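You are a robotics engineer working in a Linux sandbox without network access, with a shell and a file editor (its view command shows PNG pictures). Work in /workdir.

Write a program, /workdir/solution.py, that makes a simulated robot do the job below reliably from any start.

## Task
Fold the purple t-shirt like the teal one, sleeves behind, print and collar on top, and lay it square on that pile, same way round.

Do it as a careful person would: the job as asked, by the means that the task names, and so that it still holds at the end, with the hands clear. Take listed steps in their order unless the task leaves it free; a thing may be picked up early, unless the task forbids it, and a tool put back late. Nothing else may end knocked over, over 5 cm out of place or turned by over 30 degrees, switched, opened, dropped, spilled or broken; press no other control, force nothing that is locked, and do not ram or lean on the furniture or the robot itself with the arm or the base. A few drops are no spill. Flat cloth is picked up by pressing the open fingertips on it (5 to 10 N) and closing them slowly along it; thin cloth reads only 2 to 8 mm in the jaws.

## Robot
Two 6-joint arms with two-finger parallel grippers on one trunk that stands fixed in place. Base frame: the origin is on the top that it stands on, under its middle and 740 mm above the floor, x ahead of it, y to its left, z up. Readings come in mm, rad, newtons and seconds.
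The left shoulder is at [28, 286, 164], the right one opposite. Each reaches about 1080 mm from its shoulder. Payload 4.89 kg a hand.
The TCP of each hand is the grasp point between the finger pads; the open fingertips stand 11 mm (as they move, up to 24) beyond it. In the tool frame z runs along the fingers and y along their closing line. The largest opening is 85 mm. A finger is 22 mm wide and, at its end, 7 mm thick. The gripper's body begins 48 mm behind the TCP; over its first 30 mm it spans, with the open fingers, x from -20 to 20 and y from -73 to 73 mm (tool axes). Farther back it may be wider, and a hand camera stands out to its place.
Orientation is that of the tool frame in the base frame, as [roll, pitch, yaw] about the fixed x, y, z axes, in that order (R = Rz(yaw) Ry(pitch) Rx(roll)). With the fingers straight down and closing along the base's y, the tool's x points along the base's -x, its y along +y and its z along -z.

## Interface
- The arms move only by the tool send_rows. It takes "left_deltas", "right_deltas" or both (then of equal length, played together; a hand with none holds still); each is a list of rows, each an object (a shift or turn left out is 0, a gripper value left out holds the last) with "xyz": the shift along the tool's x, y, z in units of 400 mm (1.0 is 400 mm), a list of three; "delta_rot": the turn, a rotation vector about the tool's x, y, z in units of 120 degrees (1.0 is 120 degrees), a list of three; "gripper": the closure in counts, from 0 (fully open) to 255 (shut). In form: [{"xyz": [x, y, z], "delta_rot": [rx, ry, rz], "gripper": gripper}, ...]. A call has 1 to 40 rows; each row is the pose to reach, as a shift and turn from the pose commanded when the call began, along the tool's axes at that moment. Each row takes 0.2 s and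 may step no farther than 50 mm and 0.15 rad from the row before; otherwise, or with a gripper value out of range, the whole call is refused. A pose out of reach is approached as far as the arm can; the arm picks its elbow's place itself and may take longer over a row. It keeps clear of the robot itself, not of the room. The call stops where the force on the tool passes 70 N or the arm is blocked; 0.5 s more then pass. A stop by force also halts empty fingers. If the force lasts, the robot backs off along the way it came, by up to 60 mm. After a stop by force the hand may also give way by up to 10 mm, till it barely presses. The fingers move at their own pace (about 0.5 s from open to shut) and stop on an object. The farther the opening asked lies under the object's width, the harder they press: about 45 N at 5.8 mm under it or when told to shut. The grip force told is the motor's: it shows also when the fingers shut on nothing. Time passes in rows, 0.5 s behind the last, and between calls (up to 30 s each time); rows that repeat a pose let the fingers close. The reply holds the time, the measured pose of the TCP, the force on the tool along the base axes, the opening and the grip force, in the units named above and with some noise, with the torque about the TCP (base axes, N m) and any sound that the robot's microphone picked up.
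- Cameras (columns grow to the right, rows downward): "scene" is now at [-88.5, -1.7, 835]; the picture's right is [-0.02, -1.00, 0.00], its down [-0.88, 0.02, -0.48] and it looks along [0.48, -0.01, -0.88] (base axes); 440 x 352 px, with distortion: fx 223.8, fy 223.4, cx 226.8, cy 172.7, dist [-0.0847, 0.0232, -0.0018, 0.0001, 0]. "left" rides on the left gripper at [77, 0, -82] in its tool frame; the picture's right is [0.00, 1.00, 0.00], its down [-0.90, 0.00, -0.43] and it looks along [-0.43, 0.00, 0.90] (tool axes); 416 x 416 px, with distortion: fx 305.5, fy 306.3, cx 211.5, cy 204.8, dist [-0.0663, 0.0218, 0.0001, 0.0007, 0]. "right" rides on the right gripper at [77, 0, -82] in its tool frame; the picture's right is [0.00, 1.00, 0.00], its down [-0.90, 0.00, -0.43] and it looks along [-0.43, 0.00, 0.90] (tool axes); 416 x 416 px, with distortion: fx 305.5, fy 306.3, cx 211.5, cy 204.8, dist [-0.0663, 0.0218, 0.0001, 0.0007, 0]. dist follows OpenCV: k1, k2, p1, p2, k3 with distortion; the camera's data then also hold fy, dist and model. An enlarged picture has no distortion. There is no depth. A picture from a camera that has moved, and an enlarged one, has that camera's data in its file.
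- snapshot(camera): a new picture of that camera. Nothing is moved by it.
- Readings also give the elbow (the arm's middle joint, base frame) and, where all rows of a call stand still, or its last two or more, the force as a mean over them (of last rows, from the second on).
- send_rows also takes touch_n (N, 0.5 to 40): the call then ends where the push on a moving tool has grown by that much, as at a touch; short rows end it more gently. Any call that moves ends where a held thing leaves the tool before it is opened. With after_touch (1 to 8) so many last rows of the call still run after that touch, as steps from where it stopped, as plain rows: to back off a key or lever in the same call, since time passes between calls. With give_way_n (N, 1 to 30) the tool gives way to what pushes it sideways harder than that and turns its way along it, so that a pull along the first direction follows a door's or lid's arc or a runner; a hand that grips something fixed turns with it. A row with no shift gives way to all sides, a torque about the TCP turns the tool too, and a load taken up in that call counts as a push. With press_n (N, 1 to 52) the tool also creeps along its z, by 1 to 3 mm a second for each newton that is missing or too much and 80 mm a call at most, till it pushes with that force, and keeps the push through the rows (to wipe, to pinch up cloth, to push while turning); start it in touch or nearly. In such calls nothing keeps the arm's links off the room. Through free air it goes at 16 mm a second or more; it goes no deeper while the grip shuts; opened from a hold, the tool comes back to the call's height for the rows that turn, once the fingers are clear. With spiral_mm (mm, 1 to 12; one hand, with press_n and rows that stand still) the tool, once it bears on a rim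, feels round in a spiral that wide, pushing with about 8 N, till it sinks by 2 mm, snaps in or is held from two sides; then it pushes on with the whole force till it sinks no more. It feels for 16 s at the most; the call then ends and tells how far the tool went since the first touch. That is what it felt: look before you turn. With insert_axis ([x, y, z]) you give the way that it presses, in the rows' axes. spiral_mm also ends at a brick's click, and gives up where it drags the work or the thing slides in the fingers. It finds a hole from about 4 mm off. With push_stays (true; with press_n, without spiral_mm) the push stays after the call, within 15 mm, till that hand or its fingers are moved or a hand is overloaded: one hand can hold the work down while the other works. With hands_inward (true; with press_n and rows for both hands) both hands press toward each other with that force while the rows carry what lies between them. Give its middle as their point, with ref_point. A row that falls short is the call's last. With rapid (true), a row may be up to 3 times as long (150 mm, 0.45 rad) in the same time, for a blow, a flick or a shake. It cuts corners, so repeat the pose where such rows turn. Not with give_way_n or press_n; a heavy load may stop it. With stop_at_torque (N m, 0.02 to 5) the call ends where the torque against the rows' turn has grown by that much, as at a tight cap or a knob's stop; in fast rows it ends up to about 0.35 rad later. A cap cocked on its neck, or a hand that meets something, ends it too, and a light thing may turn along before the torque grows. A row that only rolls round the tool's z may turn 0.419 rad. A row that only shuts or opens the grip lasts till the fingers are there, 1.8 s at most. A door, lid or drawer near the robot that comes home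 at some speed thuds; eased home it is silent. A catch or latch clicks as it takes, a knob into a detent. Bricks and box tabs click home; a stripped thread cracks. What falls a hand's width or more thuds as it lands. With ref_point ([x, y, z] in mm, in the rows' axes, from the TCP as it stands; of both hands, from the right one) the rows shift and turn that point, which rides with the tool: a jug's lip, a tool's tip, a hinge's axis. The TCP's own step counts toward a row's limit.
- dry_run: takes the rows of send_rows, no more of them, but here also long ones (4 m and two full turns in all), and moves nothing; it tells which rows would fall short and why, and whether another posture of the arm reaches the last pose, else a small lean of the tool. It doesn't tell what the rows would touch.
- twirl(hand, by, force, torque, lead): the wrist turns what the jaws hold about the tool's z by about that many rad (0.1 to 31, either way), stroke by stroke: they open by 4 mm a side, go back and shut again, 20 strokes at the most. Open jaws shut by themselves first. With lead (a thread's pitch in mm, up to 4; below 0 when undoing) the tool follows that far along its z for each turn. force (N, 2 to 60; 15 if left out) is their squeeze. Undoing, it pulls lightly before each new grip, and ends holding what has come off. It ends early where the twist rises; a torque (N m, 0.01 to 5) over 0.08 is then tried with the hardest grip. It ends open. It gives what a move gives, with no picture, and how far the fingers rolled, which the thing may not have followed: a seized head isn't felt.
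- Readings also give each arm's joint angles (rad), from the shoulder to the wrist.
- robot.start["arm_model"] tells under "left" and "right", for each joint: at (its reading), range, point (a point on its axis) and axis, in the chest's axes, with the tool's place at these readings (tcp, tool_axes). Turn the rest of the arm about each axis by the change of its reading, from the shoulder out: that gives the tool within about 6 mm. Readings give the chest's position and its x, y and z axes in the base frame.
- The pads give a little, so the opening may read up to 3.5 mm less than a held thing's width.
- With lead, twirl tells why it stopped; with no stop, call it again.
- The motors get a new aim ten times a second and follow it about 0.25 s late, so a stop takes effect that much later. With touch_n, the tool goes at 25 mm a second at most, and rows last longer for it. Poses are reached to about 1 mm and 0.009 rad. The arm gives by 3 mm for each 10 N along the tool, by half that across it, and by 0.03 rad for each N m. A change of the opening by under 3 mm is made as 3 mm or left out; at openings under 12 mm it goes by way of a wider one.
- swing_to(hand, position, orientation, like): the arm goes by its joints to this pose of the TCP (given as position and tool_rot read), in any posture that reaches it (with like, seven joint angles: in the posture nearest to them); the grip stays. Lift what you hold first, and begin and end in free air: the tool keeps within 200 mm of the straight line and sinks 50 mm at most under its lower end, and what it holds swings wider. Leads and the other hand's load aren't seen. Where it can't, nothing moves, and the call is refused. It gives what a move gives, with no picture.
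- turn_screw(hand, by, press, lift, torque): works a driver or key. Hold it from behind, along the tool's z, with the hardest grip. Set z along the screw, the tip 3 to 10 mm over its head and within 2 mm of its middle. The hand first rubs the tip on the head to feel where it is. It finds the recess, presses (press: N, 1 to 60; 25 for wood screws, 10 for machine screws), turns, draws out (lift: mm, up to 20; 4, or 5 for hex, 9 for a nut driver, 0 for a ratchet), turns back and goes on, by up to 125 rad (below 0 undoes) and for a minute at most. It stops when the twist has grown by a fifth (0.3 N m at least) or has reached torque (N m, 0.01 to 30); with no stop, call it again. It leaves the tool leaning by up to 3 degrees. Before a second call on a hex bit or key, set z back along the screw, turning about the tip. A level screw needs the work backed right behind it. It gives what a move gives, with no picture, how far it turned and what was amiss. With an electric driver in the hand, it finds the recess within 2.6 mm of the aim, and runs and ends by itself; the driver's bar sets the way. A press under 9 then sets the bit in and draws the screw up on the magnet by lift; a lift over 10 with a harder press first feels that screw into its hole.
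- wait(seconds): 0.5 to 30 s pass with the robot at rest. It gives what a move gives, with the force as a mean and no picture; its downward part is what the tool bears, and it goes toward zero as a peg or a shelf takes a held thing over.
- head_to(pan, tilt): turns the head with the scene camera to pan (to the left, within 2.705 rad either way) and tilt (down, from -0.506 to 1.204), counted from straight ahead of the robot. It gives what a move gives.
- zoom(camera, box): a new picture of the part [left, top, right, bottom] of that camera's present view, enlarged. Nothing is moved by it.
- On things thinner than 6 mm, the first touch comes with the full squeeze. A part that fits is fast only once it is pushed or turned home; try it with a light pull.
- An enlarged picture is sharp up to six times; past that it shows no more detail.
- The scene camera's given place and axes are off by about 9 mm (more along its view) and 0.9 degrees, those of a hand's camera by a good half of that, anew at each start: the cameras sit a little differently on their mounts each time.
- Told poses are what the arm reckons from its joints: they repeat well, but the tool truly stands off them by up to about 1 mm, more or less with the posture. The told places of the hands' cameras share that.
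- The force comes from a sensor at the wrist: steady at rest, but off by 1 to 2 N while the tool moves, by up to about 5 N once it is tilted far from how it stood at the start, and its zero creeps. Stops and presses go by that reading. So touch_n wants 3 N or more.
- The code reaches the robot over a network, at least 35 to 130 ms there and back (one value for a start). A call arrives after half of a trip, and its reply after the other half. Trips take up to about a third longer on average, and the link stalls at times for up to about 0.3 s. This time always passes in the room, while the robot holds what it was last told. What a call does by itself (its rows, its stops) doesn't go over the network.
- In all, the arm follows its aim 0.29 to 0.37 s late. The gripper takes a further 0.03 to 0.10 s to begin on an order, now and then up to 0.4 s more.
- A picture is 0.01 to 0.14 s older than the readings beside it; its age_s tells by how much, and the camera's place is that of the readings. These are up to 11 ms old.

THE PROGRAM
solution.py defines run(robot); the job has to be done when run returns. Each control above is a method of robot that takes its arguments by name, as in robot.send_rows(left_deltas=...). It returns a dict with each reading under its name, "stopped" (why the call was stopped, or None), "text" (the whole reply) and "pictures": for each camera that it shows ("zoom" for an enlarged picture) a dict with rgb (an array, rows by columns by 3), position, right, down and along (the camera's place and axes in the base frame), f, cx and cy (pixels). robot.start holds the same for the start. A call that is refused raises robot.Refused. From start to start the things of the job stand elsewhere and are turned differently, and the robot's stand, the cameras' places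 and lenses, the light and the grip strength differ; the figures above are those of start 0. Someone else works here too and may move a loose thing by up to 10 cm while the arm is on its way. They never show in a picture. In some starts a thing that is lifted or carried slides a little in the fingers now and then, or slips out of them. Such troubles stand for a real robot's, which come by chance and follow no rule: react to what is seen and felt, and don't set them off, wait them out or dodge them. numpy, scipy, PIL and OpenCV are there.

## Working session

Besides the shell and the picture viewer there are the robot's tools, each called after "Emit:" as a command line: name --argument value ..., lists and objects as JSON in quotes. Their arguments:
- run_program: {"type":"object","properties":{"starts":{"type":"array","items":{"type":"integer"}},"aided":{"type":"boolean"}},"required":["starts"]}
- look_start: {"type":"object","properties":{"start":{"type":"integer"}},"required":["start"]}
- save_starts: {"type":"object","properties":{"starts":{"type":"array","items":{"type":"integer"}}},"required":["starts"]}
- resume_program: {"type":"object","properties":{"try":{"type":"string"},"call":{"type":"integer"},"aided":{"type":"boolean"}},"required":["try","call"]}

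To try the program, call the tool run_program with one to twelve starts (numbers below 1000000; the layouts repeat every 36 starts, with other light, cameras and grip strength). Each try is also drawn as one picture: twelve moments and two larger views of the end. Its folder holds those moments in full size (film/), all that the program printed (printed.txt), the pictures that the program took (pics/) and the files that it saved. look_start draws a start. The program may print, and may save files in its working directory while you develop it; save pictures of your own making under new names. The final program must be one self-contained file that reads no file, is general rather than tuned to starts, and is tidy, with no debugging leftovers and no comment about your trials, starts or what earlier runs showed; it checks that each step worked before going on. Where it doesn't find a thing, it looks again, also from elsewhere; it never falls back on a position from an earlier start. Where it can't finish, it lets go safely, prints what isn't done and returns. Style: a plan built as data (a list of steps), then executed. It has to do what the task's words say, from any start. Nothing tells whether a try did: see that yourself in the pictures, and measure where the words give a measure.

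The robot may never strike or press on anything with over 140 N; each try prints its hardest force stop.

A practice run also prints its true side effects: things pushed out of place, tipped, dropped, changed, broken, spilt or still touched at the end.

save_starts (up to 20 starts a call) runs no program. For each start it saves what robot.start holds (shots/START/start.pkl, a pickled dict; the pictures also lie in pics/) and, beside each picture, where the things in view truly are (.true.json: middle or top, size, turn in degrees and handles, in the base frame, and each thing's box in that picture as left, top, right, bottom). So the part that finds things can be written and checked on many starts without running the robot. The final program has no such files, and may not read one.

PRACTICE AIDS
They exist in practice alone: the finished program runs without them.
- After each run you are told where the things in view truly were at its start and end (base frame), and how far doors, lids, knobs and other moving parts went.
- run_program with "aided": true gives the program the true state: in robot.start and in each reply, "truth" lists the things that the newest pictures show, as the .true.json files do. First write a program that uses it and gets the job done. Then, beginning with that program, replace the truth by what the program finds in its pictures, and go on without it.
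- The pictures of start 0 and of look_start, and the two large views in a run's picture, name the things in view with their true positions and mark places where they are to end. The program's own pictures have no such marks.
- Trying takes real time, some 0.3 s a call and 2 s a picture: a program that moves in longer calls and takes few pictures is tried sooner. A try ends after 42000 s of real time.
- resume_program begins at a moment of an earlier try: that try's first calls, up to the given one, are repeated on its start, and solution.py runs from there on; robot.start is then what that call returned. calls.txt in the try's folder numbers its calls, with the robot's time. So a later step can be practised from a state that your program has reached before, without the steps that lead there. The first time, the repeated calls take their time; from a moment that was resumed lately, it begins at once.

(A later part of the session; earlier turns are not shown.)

View /workdir/view/b.png

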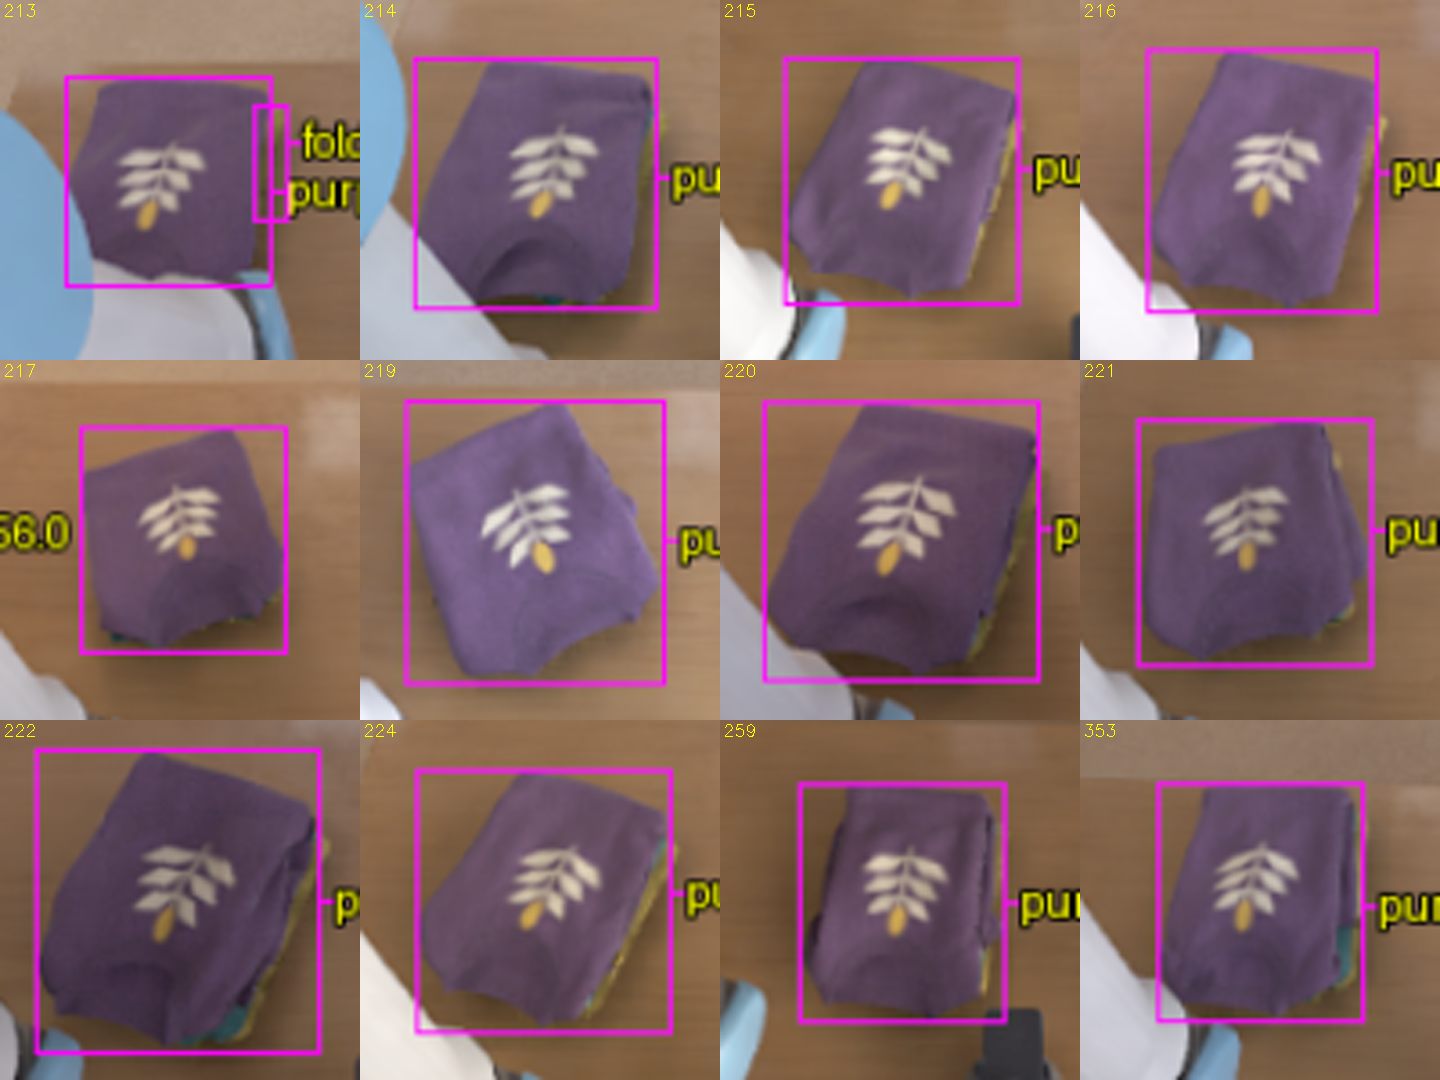

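```bash
cd /workdir && sed -n 1,520p solution.py
```

```text
"""Fold the purple t-shirt like the teal one and lay it on that pile.

The shirt is spread in the air by its two sleeves, laid out, turned onto its face by the hem,
folded (both sides, then the hem) and turned over onto the pile. Lengths are in mm and angles
in rad, in the base frame.
"""
import itertools
from collections import namedtuple
from contextlib import suppress

import cv2
import numpy as np
from scipy import ndimage
from scipy.optimize import least_squares
from scipy.spatial.transform import Rotation

HANDS = ("left", "right")
SIDE = {"left": 1, "right": -1}
OTHER = {"left": "right", "right": "left"}
UP = np.array([0.0, 0.0, 1.0])
QUARTER = np.pi / 2

# The robot.
ARM_BASE = {hand: np.array([60.0, 420.0 * SIDE[hand], 0.0]) for hand in HANDS}
POST_RADIUS = 55        # the camera post stands at the origin
SHOULDER_HEIGHT = 164
UPPER_ARM = 425
FOREARM = 392
WRIST_ASIDE = 134       # from the arm's plane to the wrist
WRIST_LINK = 100        # from the forearm's end to the wrist, in that plane
WRIST_BACK = 242        # from the TCP back to the wrist
WRIST_ROOM = 240        # the arm cannot bring its wrist nearer to its base than this
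ELBOW_ROOM = 545        # an elbow stays within this y, for there may be a wall beside the table
FINGERTIPS = 24         # beyond the TCP
HAND_CAMERA = (77, 0, -82)
FULL_OPENING = 85
HEAD_TILT = 0.97

# The garments.
BODY_WIDTH = 312
BODY_LENGTH = 436
CUFF_LENGTH = 96
CUFF_TO_HEM = 335       # along the body
DEEP_OVERHANG = 45      # of the collar over the table's edge: the sleeves were then drawn over it too
PACKET_WIDTH = 188      # the folded shirt
PACKET_LENGTH = 230
PRINT_LOW = 6           # from the middle of its print to its own middle
PRINT_AREA = 3300
CLOTH_TOP = 5           # height of a shirt lying flat
PILE_WIDTH = 178        # as the scene camera sees its top
PILE_LENGTH = 219
PILE_TOP = 42
PACKET_TOP = 75         # when it lies on the pile


class Trouble(Exception):
    """A step did not work."""


class OutOfReach(Trouble):
    """The arms cannot do it that way; nothing was moved."""


# ---------------------------------------------------------------- geometry

def vec(x, y, z=0.0):
    return np.array([x, y, z], float)


def at(point, z):
    """The point, moved to height z."""
    return vec(point[0], point[1], z)


def toward(angle):
    return vec(np.cos(angle), np.sin(angle))


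def bearing(vector):
    return float(np.arctan2(vector[1], vector[0]))


def length(vector):
    return float(np.linalg.norm(vector))


def unit(vector):
    return vector / length(vector)


def wrap(angle):
    return (angle + np.pi) % (2 * np.pi) - np.pi


def aim(heading, dip=QUARTER):
    """The tool pointing along heading and dip below level, its camera on the underside.

    The fingers close level and across the heading; a dip of a quarter turn is straight down.
    """
    fingers_down = Rotation.from_matrix(np.diag([-1.0, 1.0, -1.0]))
    return Rotation.from_euler("yz", [dip - QUARTER, heading]) * fingers_down


def wrist_offset(hand, position, rotation):
    """From the arm's base to its wrist, seen from above."""
    return at(position - WRIST_BACK * rotation.apply(UP) - ARM_BASE[hand], 0)


def arm_way(hand, position, rotation):
    """The level way along the upright plane that the arm bends in."""
    offset = wrist_offset(hand, position, rotation)
    return toward(bearing(offset) + SIDE[hand] * np.arcsin(min(WRIST_ASIDE / length(offset), 1)))


def wrist_roll(hand, position, rotation):
    """The angle of the arm's last joint, which cannot pass half a turn."""
    link = np.cross(rotation.apply(UP), np.cross(UP, arm_way(hand, position, rotation)))
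    return bearing(-rotation.inv().apply(link))


def elbow(hand, position, rotation):
    """Where the elbow stands, seen from above."""
    fingers, offset = rotation.apply(UP), wrist_offset(hand, position, rotation)
    ahead = arm_way(hand, position, rotation)
    pitch = np.arctan2(fingers @ ahead, -fingers[2])
    out = offset @ ahead - WRIST_LINK * np.cos(pitch)
    up = position[2] - WRIST_BACK * fingers[2] - WRIST_LINK * np.sin(pitch) - SHOULDER_HEIGHT
    reach = np.hypot(out, up)
    bend = np.arccos(np.clip((UPPER_ARM ** 2 + reach ** 2 - FOREARM ** 2) / (2 * UPPER_ARM * reach), -1, 1))
    return ARM_BASE[hand] + UPPER_ARM * np.cos(np.arctan2(up, out) + bend) * ahead


def leaned(hand, position, rotation):
    """The rotation, leaned as far as the wrist and the elbow need."""
    for _ in range(60):
        way = wrist_offset(hand, position, rotation)
        if length(way) >= WRIST_ROOM:
            if abs(elbow(hand, position, rotation)[1]) <= ELBOW_ROOM:
                break
            way = unit(way) + vec(1.5, 0)
        rotation = Rotation.from_rotvec(0.015 * unit(np.cross(UP, way))) * rotation
    return rotation


class Frame:
    """Axes on the table: u runs across the shirt (to its left), v along it."""

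    def __init__(self, origin, angle):
        self.origin, self.angle = at(origin, 0), angle
        self.v, self.u = toward(angle), toward(angle + QUARTER)

    def point(self, u, v, z=0.0):
        return self.origin + u * self.u + v * self.v + z * UP

    def local(self, points):
        """The u and the v of the points."""
        offset = np.asarray(points) - self.origin
        return offset @ self.u, offset @ self.v


# ---------------------------------------------------------------- pictures

class View:
    """A picture with its camera, the mount's error (a turn and a shift) taken out."""

    def __init__(self, picture, error=np.zeros(6)):
        self.picture = picture
        self.origin = np.array(picture["position"]) + error[3:]
        axes = [picture["right"], picture["down"], picture["along"]]
        self.axes = Rotation.from_rotvec(error[:3]).apply(axes)

    def pixel(self, points):
        local = (np.asarray(points) - self.origin) @ self.axes.T
        flat = local[..., :2] / np.maximum(local[..., 2:], 1)
        picture = self.picture
        if "dist" in picture:
            r2 = np.minimum((flat ** 2).sum(-1, keepdims=True), 2)
            flat = flat * (1 + picture["dist"][0] * r2 + picture["dist"][1] * r2 ** 2)
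        focal = picture["f"], picture.get("fy", picture["f"])
        return flat * focal + (picture["cx"], picture["cy"])

    def scale(self, point):
        """Pixels to the millimetre at that point."""
        return self.picture["f"] / ((point - self.origin) @ self.axes[2])

    def sample(self, image, points):
        """The image's values where a grid of points appears in it; zero outside."""
        pixels = self.pixel(points).astype(np.float32)
        return cv2.remap(image.astype(np.float32), pixels[..., 0], pixels[..., 1], cv2.INTER_LINEAR)

    def tints(self):
        """Red and blue against green, which shadows hardly change, and the brightness (logs)."""
        logs = np.log(cv2.GaussianBlur(self.picture["rgb"].astype(np.float32), (0, 0), 0.8) + 6)
        return logs[..., 0] - logs[..., 1], logs[..., 2] - logs[..., 1], logs[..., 1]

    def colour(self, name):
        """Where the picture shows this colour. Wood, floor and greys have no magenta in them."""
        red, blue, _ = self.tints()
        magenta = 1.15 * red + blue
        if name == "purple":
            return (magenta > 0.3) & (blue > -0.06)
        if name == "teal":
            return (magenta < -0.29) & (blue > -0.16)
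        return (magenta < -0.16) & (blue < -0.33)


def largest(mask):
    """The mask's largest piece, with its holes filled."""
    labels, count = ndimage.label(mask)
    if count == 0:
        return mask
    return ndimage.binary_fill_holes(labels == 1 + np.argmax(np.bincount(labels.ravel())[1:]))


def disc(radius):
    size = 2 * int(round(radius)) + 1
    return cv2.getStructuringElement(cv2.MORPH_ELLIPSE, (size, size))


def morph(mask, operation, radius):
    return cv2.morphologyEx(mask.astype(np.uint8), operation, disc(radius)) > 0


def box_corners(low, high):
    return np.array([vec(x, y, z) for x in (low[0], high[0]) for y in (low[1], high[1])
                     for z in (low[2], high[2])])


def find_fingertips(picture, position, rotation):
    """The pixel at which the TCP of a shut gripper really appears, and how well it matched."""
    view = View(picture)
    red, blue, _ = view.tints()

    def outline(*parts):
        mask = np.zeros(red.shape, np.uint8)
        for low, high in parts:
            corners = view.pixel(position + rotation.apply(box_corners(low, high)))
            cv2.fillConvexPoly(mask, cv2.convexHull(corners.round().astype(np.int32)), 1)
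        return mask > 0

    body = outline(((-6, -10, -70), (6, 10, -45)))
    grey = np.hypot(red - np.median(red[body]), blue - np.median(blue[body])) < 0.14
    fingers = outline(((-11, -7, -14), (11, 7, 24)), ((-11, -13, -30), (11, 13, 6)))
    around = outline(((-17, -21, -4), (17, 21, 34))) & ~fingers
    weights = fingers / fingers.sum() - around / around.sum()
    rows, columns = ndimage.find_objects((fingers | around).astype(int))[0]
    scores = cv2.matchTemplate(grey.astype(np.float32), weights[rows, columns].astype(np.float32),
                               cv2.TM_CCORR)
    _, match, _, corner = cv2.minMaxLoc(scores)
    return view.pixel(position) + corner - (columns.start, rows.start), match


def mount_error(sightings):
    """The scene camera's error, from (picture, point, pixel) sightings of known points."""
    spread = np.array([0.012] * 3 + [7.0] * 3)

    def misfit(scaled):
        misses = [(View(picture, scaled * spread).pixel(point) - pixel) * 600 / picture["f"]
                  for picture, point, pixel in sightings]
        return np.concatenate(misses + [scaled])

    return least_squares(misfit, np.zeros(6), loss="soft_l1", f_scale=2).x * spread


# ---------------------------------------------------------------- things on the table

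Pile = namedtuple("Pile", "frame width length")  # the frame's v points to the collar


def grid(xs, ys, z=0.0):
    return np.stack(np.broadcast_arrays(xs[:, None], ys[None, :], float(z)), -1)


class Outline:
    """The largest piece of a level plane that a mask in a picture covers."""

    CELL = 1.5
    GRID = grid(np.arange(-150, 780, CELL), np.arange(-560, 620, CELL))

    def __init__(self, view, mask, height, name):
        self.view, self.height = view, height
        self.mask = largest(morph(self.lift(mask), cv2.MORPH_OPEN, 1))
        self.cells = self.GRID[self.mask]
        self.area = len(self.cells) * self.CELL ** 2
        if self.area < 8000:
            raise Trouble(f"the {name} is not in sight")
        rims, _ = cv2.findContours(self.mask.astype(np.uint8), cv2.RETR_EXTERNAL, cv2.CHAIN_APPROX_NONE)
        rim = max(rims, key=len)[:, 0]
        self.rim = self.GRID[rim[:, 1], rim[:, 0]]
        self.middle = self.cells.mean(0)

    def lift(self, image, height=None):
        """A mask of the picture, carried over to the plane or to another height."""
        return self.view.sample(image, self.GRID + (height or self.height) * UP) > 0.5

    def covers(self, points):
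        index = ((np.asarray(points) - self.GRID[0, 0]) / self.CELL).round().astype(int)
        rows, columns = self.mask.shape
        return self.mask[index[..., 0].clip(0, rows - 1), index[..., 1].clip(0, columns - 1)]

    def innermost(self):
        """The place that is farthest from the rim."""
        return self.cells[ndimage.distance_transform_edt(self.mask)[self.mask].argmax()]

    def box(self, angle):
        """The tightest box around it, as (frame, width, length), with v within 45 degrees of angle."""
        (x, y), _, turn = cv2.minAreaRect(self.rim[:, :2].astype(np.float32))
        frame = Frame(vec(x, y), angle + wrap(4 * (np.radians(turn) - angle)) / 4)
        u, v = frame.local(self.rim)
        return frame, np.ptp(u), np.ptp(v)


def pale_mask(view, place):
    """Pale patches amid the purple shirt, which is at about that place."""
    scale = view.scale(place)
    cloth = largest(morph(view.colour("purple"), cv2.MORPH_OPEN, 1)) & view.colour("purple")
    red, _, brightness = view.tints()
    weight = cv2.GaussianBlur(cloth.astype(np.float32), (0, 0), 15 * scale)
    around = cv2.GaussianBlur(cloth * brightness, (0, 0), 15 * scale) / np.maximum(weight, 1e-3)
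    return morph(cloth, cv2.MORPH_CLOSE, 20 * scale) & ~cloth & (brightness > around + 0.5) & (red < 0.3)


def print_mask(view, place):
    """The print on the purple shirt: the largest cluster of pale patches."""
    pale, scale = pale_mask(view, place), view.scale(place)
    design = pale & largest(morph(pale, cv2.MORPH_DILATE, 5 * scale))
    return design & (design.sum() > 250 * scale ** 2)


def shows_print(outline):
    inside = outline.lift(pale_mask(outline.view, outline.middle)) & morph(outline.mask, cv2.MORPH_ERODE, 8)
    return inside.sum() * outline.CELL ** 2 > 600


def find_table_edge(view):
    """The x of the table's far edge: the sharpest change of colour that runs right across."""
    xs = np.arange(250.0, 760.0, 2.0)
    points = grid(xs, np.arange(-280.0, 281.0, 4.0))
    clothes = view.colour("purple") | view.colour("teal") | view.colour("yellow")
    hidden = morph(view.sample(clothes, points) > 0.5, cv2.MORPH_DILATE, 6)
    colours = np.stack([view.sample(tint, points) for tint in view.tints()], -1) * (4, 4, 1)
    change = ndimage.gaussian_filter(colours, (2, 2, 0), order=(1, 0, 0)) * ~hidden[..., None]
    strength = np.linalg.norm(np.median(change, axis=1), axis=1)
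    if strength.max() < 0.012:
        raise Trouble("the table's far edge is not in sight")
    return xs[strength.argmax()]


def find_pile(view):
    """The teal shirt. The yellow bud of its print points to the collar."""
    teal = Outline(view, view.colour("teal"), PILE_TOP - 8, "teal shirt")
    design = morph(teal.mask, cv2.MORPH_ERODE, 10) & ~teal.lift(view.colour("teal"))
    if design.sum() < 300:
        raise Trouble("the teal shirt's print is not in sight")
    points = teal.GRID[design]
    blue = view.sample(view.tints()[1], teal.GRID + teal.height * UP)[design]
    bud = points[blue <= np.percentile(blue, 5)]
    return Pile(*teal.box(bearing(np.median(bud, axis=0) - points.mean(0))))


Corner = namedtuple("Corner", "point edge inward score")
Edge = namedtuple("Edge", "first_way way first_wobble wobble")


def follow_edge(offsets):
    """How the rim runs on from a point, over its first 22 mm and over 60."""
    distances = np.linalg.norm(offsets, axis=1)
    stretches = [offsets[:np.argmax(distances > reach) + 1] for reach in (22, 60)]
    ways = [unit(stretch[-1]) for stretch in stretches]
    wobbles = [np.abs(np.cross(stretch, way)[:, 2]).max() for stretch, way in zip(stretches, ways)]
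    return Edge(*ways, *wobbles)


def find_corners(outline):
    """The outline's square corners, the cleanest first. Cuffs and hems have such corners.

    Each comes with the way along its straighter edge and the way from that edge into the cloth.
    """
    rim = outline.rim[::2]
    fits = []
    for index, point in enumerate(rim):
        onward = np.roll(rim, -index, axis=0) - point
        edges = follow_edge(onward), follow_edge(np.roll(onward[::-1], 1, axis=0))
        long, short = sorted(edges, key=lambda edge: edge.wobble)
        angle = np.arccos(np.clip(long.first_way @ short.first_way, -1, 1))
        if angle < 2.3 and outline.covers(point + 8 * unit(long.first_way + short.first_way)):
            inward = np.cross(UP, long.way)
            fits.append(Corner(point, long.way, inward * np.sign(inward @ short.first_way),
                               long.wobble + short.first_wobble + 8 * abs(angle - QUARTER)))
    corners = []
    for fit in sorted(fits, key=lambda corner: corner.score):
        if all(length(fit.point - corner.point) > 35 for corner in corners):
            corners.append(fit)
    return corners


def begins_cuff(corner, corners):
    """Whether the corner's edge leads to another corner at the length of a cuff."""
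    ways = [other.point - corner.point for other in corners]
    return any(abs(length(way) - CUFF_LENGTH) < 20 and unit(way) @ corner.edge > 0.93 for way in ways)


def rank_corners(sightings):
    """The first sighting's corners, the cleanest in all of them first. A raised one seems to shift."""
    ranked = []
    for corner in sightings[0]:
        same = [other for other in itertools.chain(*sightings) if length(other.point - corner.point) < 17]
        score = sum(min(other.score - 14, 0) for other in same)
        ranked.append(min(same, key=lambda other: other.score)._replace(point=corner.point, score=score))
    return sorted(ranked, key=lambda corner: corner.score)


Body = namedtuple("Body", "frame corners edges")


def rim_span(outline, frame, stations):
    """The lowest and highest u of the outline at each of these v."""
    u, v = frame.local(outline.rim)
    near = np.abs(v - np.asarray(stations)[:, None]) < 4
    if not near.any(axis=1).all():
        raise Trouble("the shirt does not lie spread out")
    return np.where(near, u, np.inf).min(axis=1), np.where(near, u, -np.inf).max(axis=1)


def hem_corners(outline, angle, rearward=1.5):
    """A frame from the middle of the outline's rear end, and that end's corners at +u and at -u.

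    A corner is far out and, rearward times as much, far back. An end that points away from the
    camera seems to lie farther out, by its raised edge.
    """
    frame = Frame(outline.middle, angle)
    inward = 6 * frame.v * (frame.v[0] < 0)
    for _ in range(2):
        u, v = frame.local(outline.rim)
        corners = {side: outline.rim[np.argmax(side * u - rearward * v)] + inward for side in (1, -1)}
        if length(corners[1] - corners[-1]) < PACKET_WIDTH / 2:
            raise Trouble("the shirt has no straight end")
        frame = Frame((corners[1] + corners[-1]) / 2, bearing(corners[1] - corners[-1]) - QUARTER)
    return frame, corners


def find_hem(outline, angle, slack):
    """As hem_corners, for an end that is as long, as straight and as square as the hem."""
    for rearward in (1.5, 4):
        frame, corners = hem_corners(outline, angle, rearward)
        width = length(corners[1] - corners[-1])
        across = Frame(frame.origin, frame.angle - QUARTER)
        stations = [v for v in np.arange(-120.0, 121.0, 20.0) if not behind_post(across.point(0, v))]
        bulge = np.abs(rim_span(outline, across, stations)[0]).max()
        flare = np.ptp(rim_span(outline, frame, [15.0])) - width
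        if abs(width - BODY_WIDTH + 10) <= 36 + slack and bulge <= 28 and flare <= 37 + slack:
            return frame, corners
    raise Trouble("the hem does not lie flat")


def behind_post(point):
    return point[0] < 2 * POST_RADIUS and abs(point[1]) < 35


def find_body(outline, angle, reach, folded=()):
    """The lower body of a shirt that runs roughly along angle from its hem, for at least reach.

    The frame starts at the hem, on the middle line. The sides in folded are folded in.
    """
    frame, corners = hem_corners(outline, angle)
    stations = np.arange(40.0, reach, 10.0)
    edges = dict(zip((-1, 1), rim_span(outline, frame, stations)))
    middles = np.mean([edges[side] - side * (PACKET_WIDTH if side in folded else BODY_WIDTH) / 2
                       for side in edges], axis=0)
    slope, offset = np.polyfit(stations, middles, 1)
    frame = Frame(frame.point(offset, 0), frame.angle + np.arctan(slope))
    return Body(frame, corners, dict(zip((-1, 1), rim_span(outline, frame, stations))))


def find_cuff(outline, frame, side, table_edge):
    """The u and v of a place on the table just inside the cuff on that side, however the sleeve lies.

    For a sleeve that hangs over the table's edge, or was turned back by it, it is a place by the armpit.
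    """
    u, v = frame.local(outline.cells)
    on_table = outline.cells[:, 0] < table_edge
    out = np.where((v > 225) & (v < 390) & on_table, side * u, 0)
    sleeve = out > max(BODY_WIDTH / 2 + 4, out.max() - 45)
    if sleeve.sum() < 60:
        if max(frame.point(side * 230, 295)[0], frame.point(0, BODY_LENGTH - DEEP_OVERHANG)[0]) < table_edge:
            raise Trouble("a sleeve is hidden under the shirt")
        flank = on_table & (side * u > BODY_WIDTH / 2 - 30)
        return side * (BODY_WIDTH / 2 - 13), min(v[flank].max(initial=225) - 20, 290)
    middle = min(v[sleeve].mean() - 5, v[sleeve].max() - 14)
    return side * (out[np.abs(v - middle) < 8].max() - 12), middle


def find_packet(outline, angle):
    """A frame along the packet's middle line from its folded end, and the slope of that end in it."""
    frame = Frame(outline.middle, angle)
    u, v = frame.local(outline.rim)
    fold = (np.abs(u) < 65) & (v < 0)
    if fold.sum() < 20:
        raise Trouble("the shirt has no folded end")
    slope, offset = np.polyfit(u[fold], v[fold], 1)
    end = Frame(frame.point(0, offset), angle - np.arctan(slope))
    stations = np.arange(25.0, 180.0, 10.0)
    slope, offset = np.polyfit(stations, np.mean(rim_span(outline, end, stations), axis=0), 1)
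    return Frame(end.point(offset, 0), end.angle + np.arctan(slope)), slope


def check_neat(outline, pile, leniency):
    """Checks that the outline is that of a square packet on the pile, with its print in the middle."""
    u, v = pile.frame.local(outline.rim)
    edges = np.array([(u.max(), v.max()), (-u.min(), -v.min())])
    if np.abs(edges - (PACKET_WIDTH / 2, PACKET_LENGTH / 2)).max() > 27 + 4 * leniency:
        raise Trouble("the shirt does not lie square on the pile")
    frame, width, depth = outline.box(pile.frame.angle)
    if outline.area < (0.835 - 0.02 * leniency) * width * depth:
        raise Trouble("the shirt is not folded square")
    design = outline.lift(print_mask(outline.view, outline.middle), PACKET_TOP)
    if not (design.any() and shows_print(outline)):
        raise Trouble("the print does not show on top")
    if np.abs(frame.local(outline.GRID[design].mean(0) + PRINT_LOW * frame.v)).max() > 21 + 5 * leniency:
        raise Trouble("the print is not in the middle")
```

```bash
cd /workdir && sed -n 520,1020p solution.py
```

```text
        raise Trouble("the print is not in the middle")


# ---------------------------------------------------------------- the hanging shirt

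Sight = namedtuple("Sight", "origin lowest print_area")


def sight_hanging(view, centre, half_width, half_height):
    """The cloth's lowest corner and its print, as seen on an upright plane through centre."""
    across = unit(np.cross(UP, centre - view.origin))
    plane = (centre + np.arange(-half_height, half_height, 1.5)[:, None, None] * UP
             + np.arange(-half_width, half_width, 1.5)[None, :, None] * across)
    cloth = largest(morph(view.sample(view.colour("purple"), plane) > 0.5, cv2.MORPH_OPEN, 2))
    if not cloth.any():
        raise Trouble("the hanging shirt is not in sight")
    points = plane[cloth]
    corner = points[(np.linalg.norm(points - points[0], axis=1) < 45) & (points[:, 2] < points[0, 2] + 25)]
    design = view.sample(print_mask(view, centre), plane) > 0.5
    return Sight(view.origin, at(corner.mean(0), points[0, 2]), design.sum() * 1.5 ** 2)


def facing_print(sights):
    """The sights that show the print, if it faces them and is not just glimpsed in a fold."""
    showing = [sight for sight in sights if sight.print_area > 700]
    return showing if len(showing) > 1 and max(sight.print_area for sight in sights) > 1600 else []


def triangulate(sights):
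    """Where the lines of sight to the lowest corner meet."""
    rays = [unit(sight.lowest - sight.origin) for sight in sights]
    across = [1.004 * np.eye(3) - np.outer(ray, ray) for ray in rays]
    return np.linalg.solve(sum(across), sum(matrix @ sight.lowest for matrix, sight in zip(across, sights)))


# ---------------------------------------------------------------- the robot

PARKED = {hand: (vec(560, 170 * SIDE[hand], 380), aim(-1.0 * SIDE[hand])) for hand in HANDS}
ASIDE = {hand: (vec(480, 495 * SIDE[hand], 300), aim(0)) for hand in HANDS}
HANDS_APART = 84
# Balls of that size at these places in the tool frame cover a hand's camera and its body beside that.
CAMERA_BALLS = np.array([(57.0, 0.0, -82.0), (0.0, 0.0, -82.0)])
ROW_TURN = 0.145
EMPTY = 0.8  # the jaws read less than this with no cloth in them


class Rig:
    """Moves the hands through waypoints, each a dict of hand: (position, rotation or None)."""

    def __init__(self, robot):
        self.robot, self.reply = robot, robot.start
        self.pose = {hand: self.measured(hand) for hand in HANDS}
        self.holding = set()
        self.parking = dict(PARKED)
        self.head = None
        self.error = np.zeros(6)

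    def measured(self, hand):
        return (np.array(self.reply[hand + "_position"], float),
                Rotation.from_euler("xyz", self.reply[hand + "_tool_rot"]))

    def position(self, hand):
        return self.pose[hand][0]

    def width(self, hand):
        return self.reply[hand + "_width"]

    def rows(self, waypoints, step, gap=HANDS_APART):
        """The waypoints cut into rows."""
        hands = [hand for hand in HANDS if any(hand in waypoint for waypoint in waypoints)]
        rows = [{hand: self.pose[hand] for hand in hands}]
        for waypoint in waypoints:
            start, goal = rows[-1], dict(rows[-1])
            for hand, (position, rotation) in waypoint.items():
                wish = start[hand][1] if rotation is None else rotation
                goal[hand] = position, leaned(hand, position, wish)
            rows += stretch_rows(start, goal, step)
        gaps = [hand_gap({**self.pose, **row}) for row in rows]
        if min(gaps) < min(gap, gaps[0] - 5):
            raise OutOfReach("the hands would meet")
        return rows[1:]

    def deltas(self, rows, openings=()):
        """The rows as the robot takes them; openings are for the first rows, None for no change."""
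        calls = {}
        for hand in rows[0]:
            position, rotation = self.pose[hand]
            to_tool = rotation.inv()
            deltas = [{"xyz": (to_tool.apply(row[hand][0] - position) / 400).tolist(),
                       "delta_rot": ((to_tool * row[hand][1]).as_rotvec() / np.radians(120)).tolist()}
                      for row in rows]
            for delta, opening in zip(deltas, openings):
                if opening is not None:
                    delta["gripper"] = int(round(255 * (1 - opening / FULL_OPENING)))
            calls[hand + "_deltas"] = deltas
        return calls

    def miss(self, row):
        return max(length(self.position(hand) - position) for hand, (position, _) in row.items())

    def send(self, rows, openings=(), **options):
        """Plays the rows and checks that the hands still hold what they held."""
        self.reply = self.robot.send_rows(**self.deltas(rows, openings), **options)
        plain = not (options or self.reply["stopped"])
        for hand, wanted in rows[-1].items():
            reached = self.measured(hand)
            distance, angle = apart(reached, wanted)
            self.pose[hand] = wanted if plain and distance <= 3 and angle <= 0.03 else reached
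        slipped = {hand for hand in self.holding if self.width(hand) < EMPTY}
        self.holding -= slipped
        if slipped:
            raise Trouble(f"the cloth slipped out of the {' and the '.join(slipped)} hand")

    def move(self, *waypoints, step=48, opening=None, rest=0):
        """Goes through the waypoints. Where the arms narrowly miss a row, they go on with the next."""
        rows = waypoints + waypoints[-1:] * rest
        for _ in range(7):
            rows = self.rows(rows, step)
            self.send(rows[:40], [opening])
            misses = [self.miss(row) for row in rows[:40]]
            done = len(misses) if misses[-1] <= 12 else np.argmin(misses) + 1
            rows = rows[done:]
            if self.reply["stopped"] or misses[done - 1] > (28 if rows else 12):
                break
            if not rows:
                return
        raise Trouble(f"a move fell short ({self.reply['stopped'] or 'out of reach'})")

    def touch_down(self, waypoint):
        """Lowers the hands to the waypoint, or gently onto what they meet."""
        self.send(self.rows([waypoint], step=20), touch_n=8)
        if self.miss(waypoint) > 28:
            raise Trouble("something is in the fingers' way")

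    def tauten(self, shifts):
        """Shifts the hands till the cloth between them pulls, and eases them back a little."""
        waypoint = {hand: (self.position(hand) + shift, None) for hand, shift in shifts.items()}
        self.send(self.rows([waypoint], step=20), touch_n=4)
        self.move({hand: (self.position(hand) - 10 * unit(shift), None) for hand, shift in shifts.items()})

    def hindrances(self, *waypoints):
        """The hands that could not follow the waypoints, or "both" if they would be in each other's way."""
        try:
            rows = self.rows(waypoints, step=48, gap=HANDS_APART + 6)
        except OutOfReach:
            return {"both"}
        rows = [{hand: (with_margin(position), rotation) for hand, (position, rotation) in row.items()}
                for row in rows]
        calls = -(-len(rows) // 40)
        for k in range(calls):
            lines = self.robot.dry_run(**self.deltas(rows[k::calls]))["text"].splitlines()
            faults = [line for line in lines if "short" in line]
            if faults:
                return {"both" if "other arm" in line else line.split()[0] for line in faults}
        return set()

    def shut(self, hands, openings, **options):
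        """Shuts the fingers by way of these openings and checks that there is cloth in them."""
        self.send([{hand: self.pose[hand] for hand in hands}] * len(openings), openings, **options)
        self.holding |= {hand for hand in hands if self.width(hand) >= EMPTY}
        if not self.holding.issuperset(hands):
            raise Trouble("the fingers shut on nothing")

    def pinch(self, hands, opening):
        """Picks up flat cloth: presses the open fingertips on it and closes them slowly."""
        self.shut(hands, [None, None] + list(np.linspace(opening, 0, 5)[1:]), press_n=7)

    def release(self, shifts, opening):
        """Opens the fingers, shifts each hand off the cloth and lifts it clear."""
        self.holding -= set(shifts)
        waypoints = [{hand: (self.position(hand) + share * shift + rise * UP, None)
                      for hand, shift in shifts.items()} for share, rise in ((0, 0), (1, 0), (1, 70))]
        self.send(self.rows(waypoints, step=45, gap=0), [opening])

    def park(self):
        """Takes both hands out of the scene camera's view of the table, one by one if need be."""
        for hands in (HANDS, HANDS[:1], HANDS[1:], HANDS[:1]):
            away = {hand: self.position(hand) for hand in hands
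                    if length(self.position(hand) - self.parking[hand][0]) > 10}
            if away:
                with suppress(Trouble):
                    self.move({hand: (at(place, max(place[2], 160)), None) for hand, place in away.items()},
                              {hand: self.parking[hand] for hand in away})

    def zoom(self, points):
        """An enlarged picture of the scene camera that shows these points."""
        pixels = View(self.head).pixel(points)
        size = self.head["rgb"].shape[1::-1]
        box = np.concatenate([np.clip(pixels.min(0), 0, size), np.clip(pixels.max(0) + 1, 0, size)])
        return self.robot.zoom(camera="scene", box=[int(side) for side in box])["pictures"]["zoom"]

    def look(self, low, high):
        """The scene camera's view of the box between these corners."""
        return View(self.zoom(box_corners(low, high)), self.error)

    def hand_view(self, hand):
        return View(self.robot.snapshot(camera=hand)["pictures"][hand])


def apart(pose, other):
    """The distance and the angle between two poses."""
    return length(pose[0] - other[0]), (pose[1].inv() * other[1]).magnitude()


def with_margin(position):
    """A position by the camera post, moved a little nearer to it."""
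    outward = at(position, 0)
    return position - 6 * unit(outward) * (length(outward) < 3 * POST_RADIUS)


def hand_gap(poses):
    """How near the two hands come, from the fingertips to the wrists, with their cameras."""
    balls = np.vstack([np.linspace(FINGERTIPS * UP, -WRIST_BACK * UP, 8), CAMERA_BALLS])
    left, right = (poses[hand][0] + poses[hand][1].apply(balls) for hand in HANDS)
    return np.linalg.norm(left[:, None] - right, axis=-1).min()


def stretch_rows(start, goal, step):
    """Even rows from start to goal, none of them longer than step or turning too far."""
    count = 1
    while count <= 200:
        rows = [{hand: between(hand, start[hand], goal[hand], (k + 1) / count) for hand in goal}
                for k in range(count)]
        steps = [apart(a[hand], b[hand]) for a, b in zip([start] + rows, rows) for hand in goal]
        excess = np.divide(steps, (step, ROW_TURN)).max()
        if excess <= 1:
            return rows
        count = max(count + 1, int(count * excess))
    raise OutOfReach("the way leads over an arm's base")


def between(hand, start, goal, share):
    """The pose at this share of the way from start to goal, the way round that the wrist can turn."""
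    position = start[0] + share * (goal[0] - start[0])
    turn = (start[1].inv() * goal[1]).as_rotvec()
    roll = wrist_roll(hand, *goal) - wrist_roll(hand, *start)
    if abs(turn[2] + roll) > np.pi and length(turn) > 0.1:
        turn -= 2 * np.pi * unit(turn)
    return position, leaned(hand, position, start[1] * Rotation.from_rotvec(share * turn))


# ---------------------------------------------------------------- ways of handling cloth

LEVEL = Rotation.identity()
Way = namedtuple("Way", "cost hand style rotation balls")  # for one hand to pinch and follow a route


def tipped(way, tilt, turn=0.0):
    """A turn about the vertical, then a tilt that puts the wrist ahead of the fingers along way."""
    return Rotation.from_rotvec(tilt * unit(np.cross(UP, way))) * Rotation.from_euler("z", turn)


def tool_poses(hand, track, rotation):
    """The TCP's poses for a track: two above the pinch, those along the track, and two clear of its end."""
    start, (end, last) = track[0][0], track[-1]
    off = end + 55 * at(last.apply(UP), 0) + 14 * UP
    poses = []
    for place, change in [(start + 90 * UP, LEVEL), (start + 42 * UP, LEVEL), *track,
                          (off, last), (off + 70 * UP, last)]:
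        wish = change * rotation
        fingers = leaned(hand, place - FINGERTIPS * wish.apply(UP), wish).apply(UP)
        poses.append((place - FINGERTIPS * fingers + 11 * length(fingers[:2]) * UP, wish))
    return poses


def strain(hand, places, fingers):
    """For fingertips at these places, pointing along fingers: where the wrist has to be, how far the hand
    has to lean for that, and how near it comes to its own shoulder."""
    wrists = places - (FINGERTIPS + WRIST_BACK) * fingers
    x, y, _ = (wrists - ARM_BASE[hand]).T
    room = np.hypot(x, y)
    cramped = np.maximum(WRIST_ROOM - room, 0)
    wrists[:, :2] += np.column_stack([x, y]) * (cramped / room)[:, None]
    angles = np.arctan2(y, x) - SIDE[hand] * np.arccos(WRIST_ASIDE / (room + cramped))
    shoulders = ARM_BASE[hand][:2] + WRIST_ASIDE * np.column_stack([np.cos(angles), np.sin(angles)])
    gaps = [np.linalg.norm((places - back * fingers)[:, :2] - shoulders, axis=1) for back in (0, 80)]
    return wrists, cramped / WRIST_BACK / np.abs(fingers[:, 2]), np.min(gaps)


def find_ways(hand, route, styles, closing, stiffness):
    """The least awkward ways for a hand to do its part, its fingers closing along closing."""
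    ways = []
    for style, heading in itertools.product(styles, (closing + QUARTER, closing - QUARTER)):
        places, changes = zip(*route(hand, style))
        places, changes = np.array(places), Rotation.concatenate(changes)
        outward = toward(heading) @ unit(at(places[0] - ARM_BASE[hand], 0))
        for slant in (0, 0.13, -0.13, 0.26, -0.26, 0.39, -0.39, 0.52, -0.52):
            rotation = aim(heading, QUARTER + slant)
            wrists, leans, gap = strain(hand, places, changes.apply(rotation.apply(UP)))
            if leans[0] < 0.08 and leans.max() < 0.9 and gap > 66:
                cost = styles[style] + 4 * abs(slant) - 0.8 * outward + 20 * leans[0]
                cost += stiffness * (leans.max() + max(100 - gap, 0) / 150)
                offsets = rotation.apply(CAMERA_BALLS - FINGERTIPS * UP)
                balls = [places + changes.apply(offset) for offset in offsets]
                ways.append(Way(cost, hand, style, rotation, np.array([wrists, *balls])))
    return sorted(ways, key=lambda way: way.cost)[:160]


def hands_meet(ways):
    return any(np.linalg.norm(one.balls[:, None] - other.balls, axis=-1).min() < HANDS_APART + 7
               for one, other in itertools.combinations(ways, 2))


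class Hold:
    """Cloth in the fingers, on its way along a route."""

    def __init__(self, rig, route, ways):
        self.rig, self.route, self.ways = rig, route, ways
        self.hands = [way.hand for way in ways]
        self.passed = 3

    def waypoints(self):
        tracks = [tool_poses(way.hand, self.route(way.hand, way.style), way.rotation) for way in self.ways]
        return [dict(zip(self.hands, poses)) for poses in zip(*tracks)]

    def advance(self, count=None, **options):
        """Goes on by so many places of the route, or to its end."""
        waypoints = self.waypoints()[self.passed:-2][:count]
        self.passed += len(waypoints)
        self.rig.move(*waypoints, **options)

    def slip_off(self, opening):
        """Opens a little and draws the fingers off, so that the cloth's edge falls flat."""
        end, off = self.waypoints()[-3:-1]
        self.rig.release({hand: off[hand][0] - end[hand][0] for hand in self.hands}, opening)


def pick_up(rig, route, styles, closing, opening, hands=HANDS, stiffness=0):
    """Pinches the cloth in the least awkward way in which the hands can follow the route.

    route(hand, style) gives a track: the places of the fingertips from the pinch on, each with the
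    hand's turn since the pinch. Each hand takes one of the styles, {style: cost}. The stiffer the
    cloth, the more it costs if a hand has to lean on the way.
    """
    choices = itertools.product(*(find_ways(hand, route, styles, closing, stiffness) for hand in hands))
    hopeless, trials = set(), 0
    for ways in sorted(choices, key=lambda ways: sum(way.cost for way in ways)):
        if trials > 700 or not hopeless.isdisjoint(map(id, ways)) or hands_meet(ways):
            continue
        hold = Hold(rig, route, ways)
        waypoints = hold.waypoints()
        hindrances = rig.hindrances(*waypoints)
        if not hindrances:
            rig.move(*waypoints[:2], opening=opening)
            rig.touch_down(waypoints[2])
            rig.pinch(hands, opening)
            return hold
        hopeless |= {id(way) for way in ways if way.hand in hindrances}
        trials += 1
    raise OutOfReach("the hands cannot get at the cloth")


def fold_track(start, end, tilt):
    """Carries the cloth over in an arc that is a little flatter than it would allow."""
    return [(start + (end - start) * (1 - np.cos(np.pi * share)) / 2
             + 0.35 * np.sin(np.pi * share) * length(end - start) * UP, tipped(end - start, tilt * share))
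            for share in np.linspace(0, 1, 9)]


def trailing_curve(hanging, drag):
    """(distance still to go, height) for laying down hanging cloth so that it trails.

    Along a parabola the cloth settles with no slack; the drag on top of that pulls it smooth.
    """
    return [(hanging * share ** 2 + drag * share, hanging * share)
            for share in (1.06, 0.98, 0.88, 0.75, 0.6, 0.45, 0.3, 0.15, 0)]


def off_pile(pile, points):
    """How far the points lie outside the pile, seen from above."""
    u, v = pile.frame.local(points)
    u, v = np.abs(u) - pile.width / 2, np.abs(v) - pile.length / 2
    return np.hypot(np.maximum(u, 0), np.maximum(v, 0)) + np.minimum(np.maximum(u, v), 0)


def choose_site(edge, pile, leeway=0):
    """Where the shirt can lie flat, face down: a frame from the middle of its hem to its collar.

    On a shallow table the collar end hangs over the far edge. Leeway keeps the hem farther from the post.
    """
    half = [(0, 0), (75, 0), (152, 0), (152, 70), (152, 140), (152, 210), (152, 270), (190, 240),
            (215, 280), (232, 305), (190, 365), (132, 395), (52, 430)]
    shape = np.array(half + [(-u, v) for u, v in half[1:]] + [(0, 100), (0, 200), (0, 300)], float)
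    cuffs, pinched = shape[:, 1] == 280, np.isin(shape[:, 1], (0, 240, 280))
    natural = 0.0 if pile.frame.v[0] < 0 else np.pi
    nearest = POST_RADIUS + 9.0 + leeway
    origins = grid(np.arange(nearest, edge - 50, 8), np.arange(-240.0, 241, 8)).reshape(-1, 1, 3)
    best = None
    for angle in natural + np.radians(np.arange(-24, 25, 4)):
        points = origins + shape[:, :1] * toward(angle + QUARTER) + shape[:, 1:] * toward(angle)
        beyond, room = points[..., 0] - edge, off_pile(pile, points)
        crowding = [(beyond + 15, 1), (beyond[:, cuffs].max(1, keepdims=True) + 50, 30),
                    (55 - room, 3), (15 - room, 10), (40 - room[:, pinched], 15),
                    (np.abs(points[..., 1]) - 400, 2), (35 - points[..., 0], 10)]
        crowding += [(POST_RADIUS + gap - np.linalg.norm(points, axis=-1), weight)
                     for gap, weight in ((45, 12), (17, 40))]
        crowding += [(gap - np.linalg.norm(points - base, axis=-1), weight)
                     for base in ARM_BASE.values() for gap, weight in ((215, 4), (150, 25))]
        cost = sum(weight * np.maximum(depth, 0).sum(1) for depth, weight in crowding)
        cost += 200 * abs(angle - natural) + 0.1 * np.linalg.norm(points.mean(1) - vec(390, 0), axis=-1)
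        if best is None or cost.min() < best[0]:
            best = cost.min(), Frame(origins[cost.argmin(), 0], angle)
    return best[1]

# ---------------------------------------------------------------- the steps

SIDE_GAP = 66     # from the packet's middle line to each hand
STRIP_CREEP = 15  # how far the shirt slides after its hem when that is lifted
STOP_SHORT = 15   # how far from their goal the hands stop on the pile, for a look at the packet

# The choices that a hand has, with their costs: its tilt at the end of a fold and, over the pile, its first
# and last tilt, how far it swings aside and its gap from the packet's middle line.
FOLDING_TILTS = {0.5: 0, 0.25: 0.5, 0.0: 1}
STACKING_TILTS = {(0.6, 0.6): 0, (0.9, 0.6): 0.1, (1.2, 0.6): 0.4, (0.3, 0.3): 0.5, (0.0, 0.0): 1}
STACKING_SWINGS = {0.0: 0, 0.45: 0.675, 0.9: 1.35}
STACKING_GAPS = {SIDE_GAP: 0, 42: 2}


class Job:
    """What is known of the table, and the steps that work on it."""

    def __init__(self, robot):
        self.rig = Rig(robot)
        self.edge = self.pile = self.site = None
        self.side = {}       # for each hand, the sign of the site's u on its side
        self.holder = None   # the hand that the shirt hangs from
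        self.spin = 0.0      # how far that hand is turned
        self.sleeves = {}    # where each hand finds its sleeve, as far as that is known
        self.bad_lays = 0    # how often in a row the shirt was laid out with no flat hem
        self.lie = None      # the bearing from the hem to the collar, as the shirt was last laid
        self.outline = self.hem = self.body = None
        self.tries = 0       # how often the present step has failed

    # ---- looking

    def look_at_pile(self):
        view = self.rig.look(vec(-130, -560), vec(self.edge, 560))
        rough = Outline(view, view.colour("teal"), PILE_TOP, "teal shirt")
        pile = find_pile(self.rig.look(rough.cells.min(0) - 50, rough.cells.max(0) + 50))
        if abs(pile.width - PILE_WIDTH) > 12 or abs(pile.length - PILE_LENGTH) > 12:
            raise Trouble("the teal shirt is partly hidden")
        return pile

    def follow_pile(self):
        """Takes note of where the pile is now, if all of it can be seen."""
        with suppress(Trouble):
            self.pile = self.look_at_pile()

    def look_at_shirt(self, height=CLOTH_TOP):
        """Clears the view and finds the shirt's outline."""
        self.rig.park()
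        view = self.rig.look(vec(0, -520), vec(self.edge + 40, 520))
        rough = Outline(view, view.colour("purple"), height, "purple shirt")
        view = self.rig.look(rough.cells.min(0) - 30, rough.cells.max(0) + 30)
        self.outline = Outline(view, view.colour("purple"), height, "purple shirt")
        return self.outline

    def look_from_hand(self, hand, height):
        view = self.rig.hand_view(hand)
        return Outline(view, view.colour("purple"), height, "purple shirt")

    def look_down_on_pile(self):
        """The shirt's outline on the pile, from right above it."""
        rig, above = self.rig, at(self.pile.frame.origin, 400)
        hand = "left" if above[1] > 0 else "right"
        for shift in (vec(70, 0), vec(150, -60 * SIDE[hand])):
            waypoint = {hand: (above + shift, aim(0, QUARTER + 0.3)), OTHER[hand]: ASIDE[OTHER[hand]]}
            if not rig.hindrances(waypoint):
                rig.move(waypoint, opening=FULL_OPENING, rest=1)
                return self.look_from_hand(hand, PILE_TOP + 15)
        return self.look_at_shirt(PILE_TOP + 20)

    def calibrate(self):
        """Finds how the scene camera sits on its mount, by showing it the fingertips."""
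        rig = self.rig
        rig.robot.head_to(pan=0.0, tilt=HEAD_TILT)
        rig.head = rig.robot.snapshot(camera="scene")["pictures"]["scene"]
        sightings = []
        for x, y, heading in ((430, 200, QUARTER), (220, 130, 2.2)):
            rig.move({hand: (vec(x, y * SIDE[hand], 170 + 30 * self.tries), aim(-heading * SIDE[hand], 0.8))
                      for hand in HANDS}, opening=0, rest=1)
            for hand in HANDS:
                position, rotation = rig.measured(hand)
                picture = rig.zoom(box_corners(position - 70, position + 70))
                pixel, match = find_fingertips(picture, position, rotation)
                if match > 0.6:
                    sightings.append((picture, position, pixel))
        if len(sightings) < 3:
            raise Trouble("the scene camera does not show the fingertips")
        rig.error = mount_error(sightings)

    def survey(self):
        """Finds the table's edge and the pile. An arm that hides the pile is parked farther aside."""
        rig = self.rig
        for aside in ([], ["left"], ["right"]):
            rig.parking = {hand: (ASIDE if hand in aside else PARKED)[hand] for hand in HANDS}
            rig.park()
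            self.edge = find_table_edge(rig.look(vec(240, -300), vec(770, 300)))
            with suppress(Trouble):
                self.pile = self.look_at_pile()
                break
```

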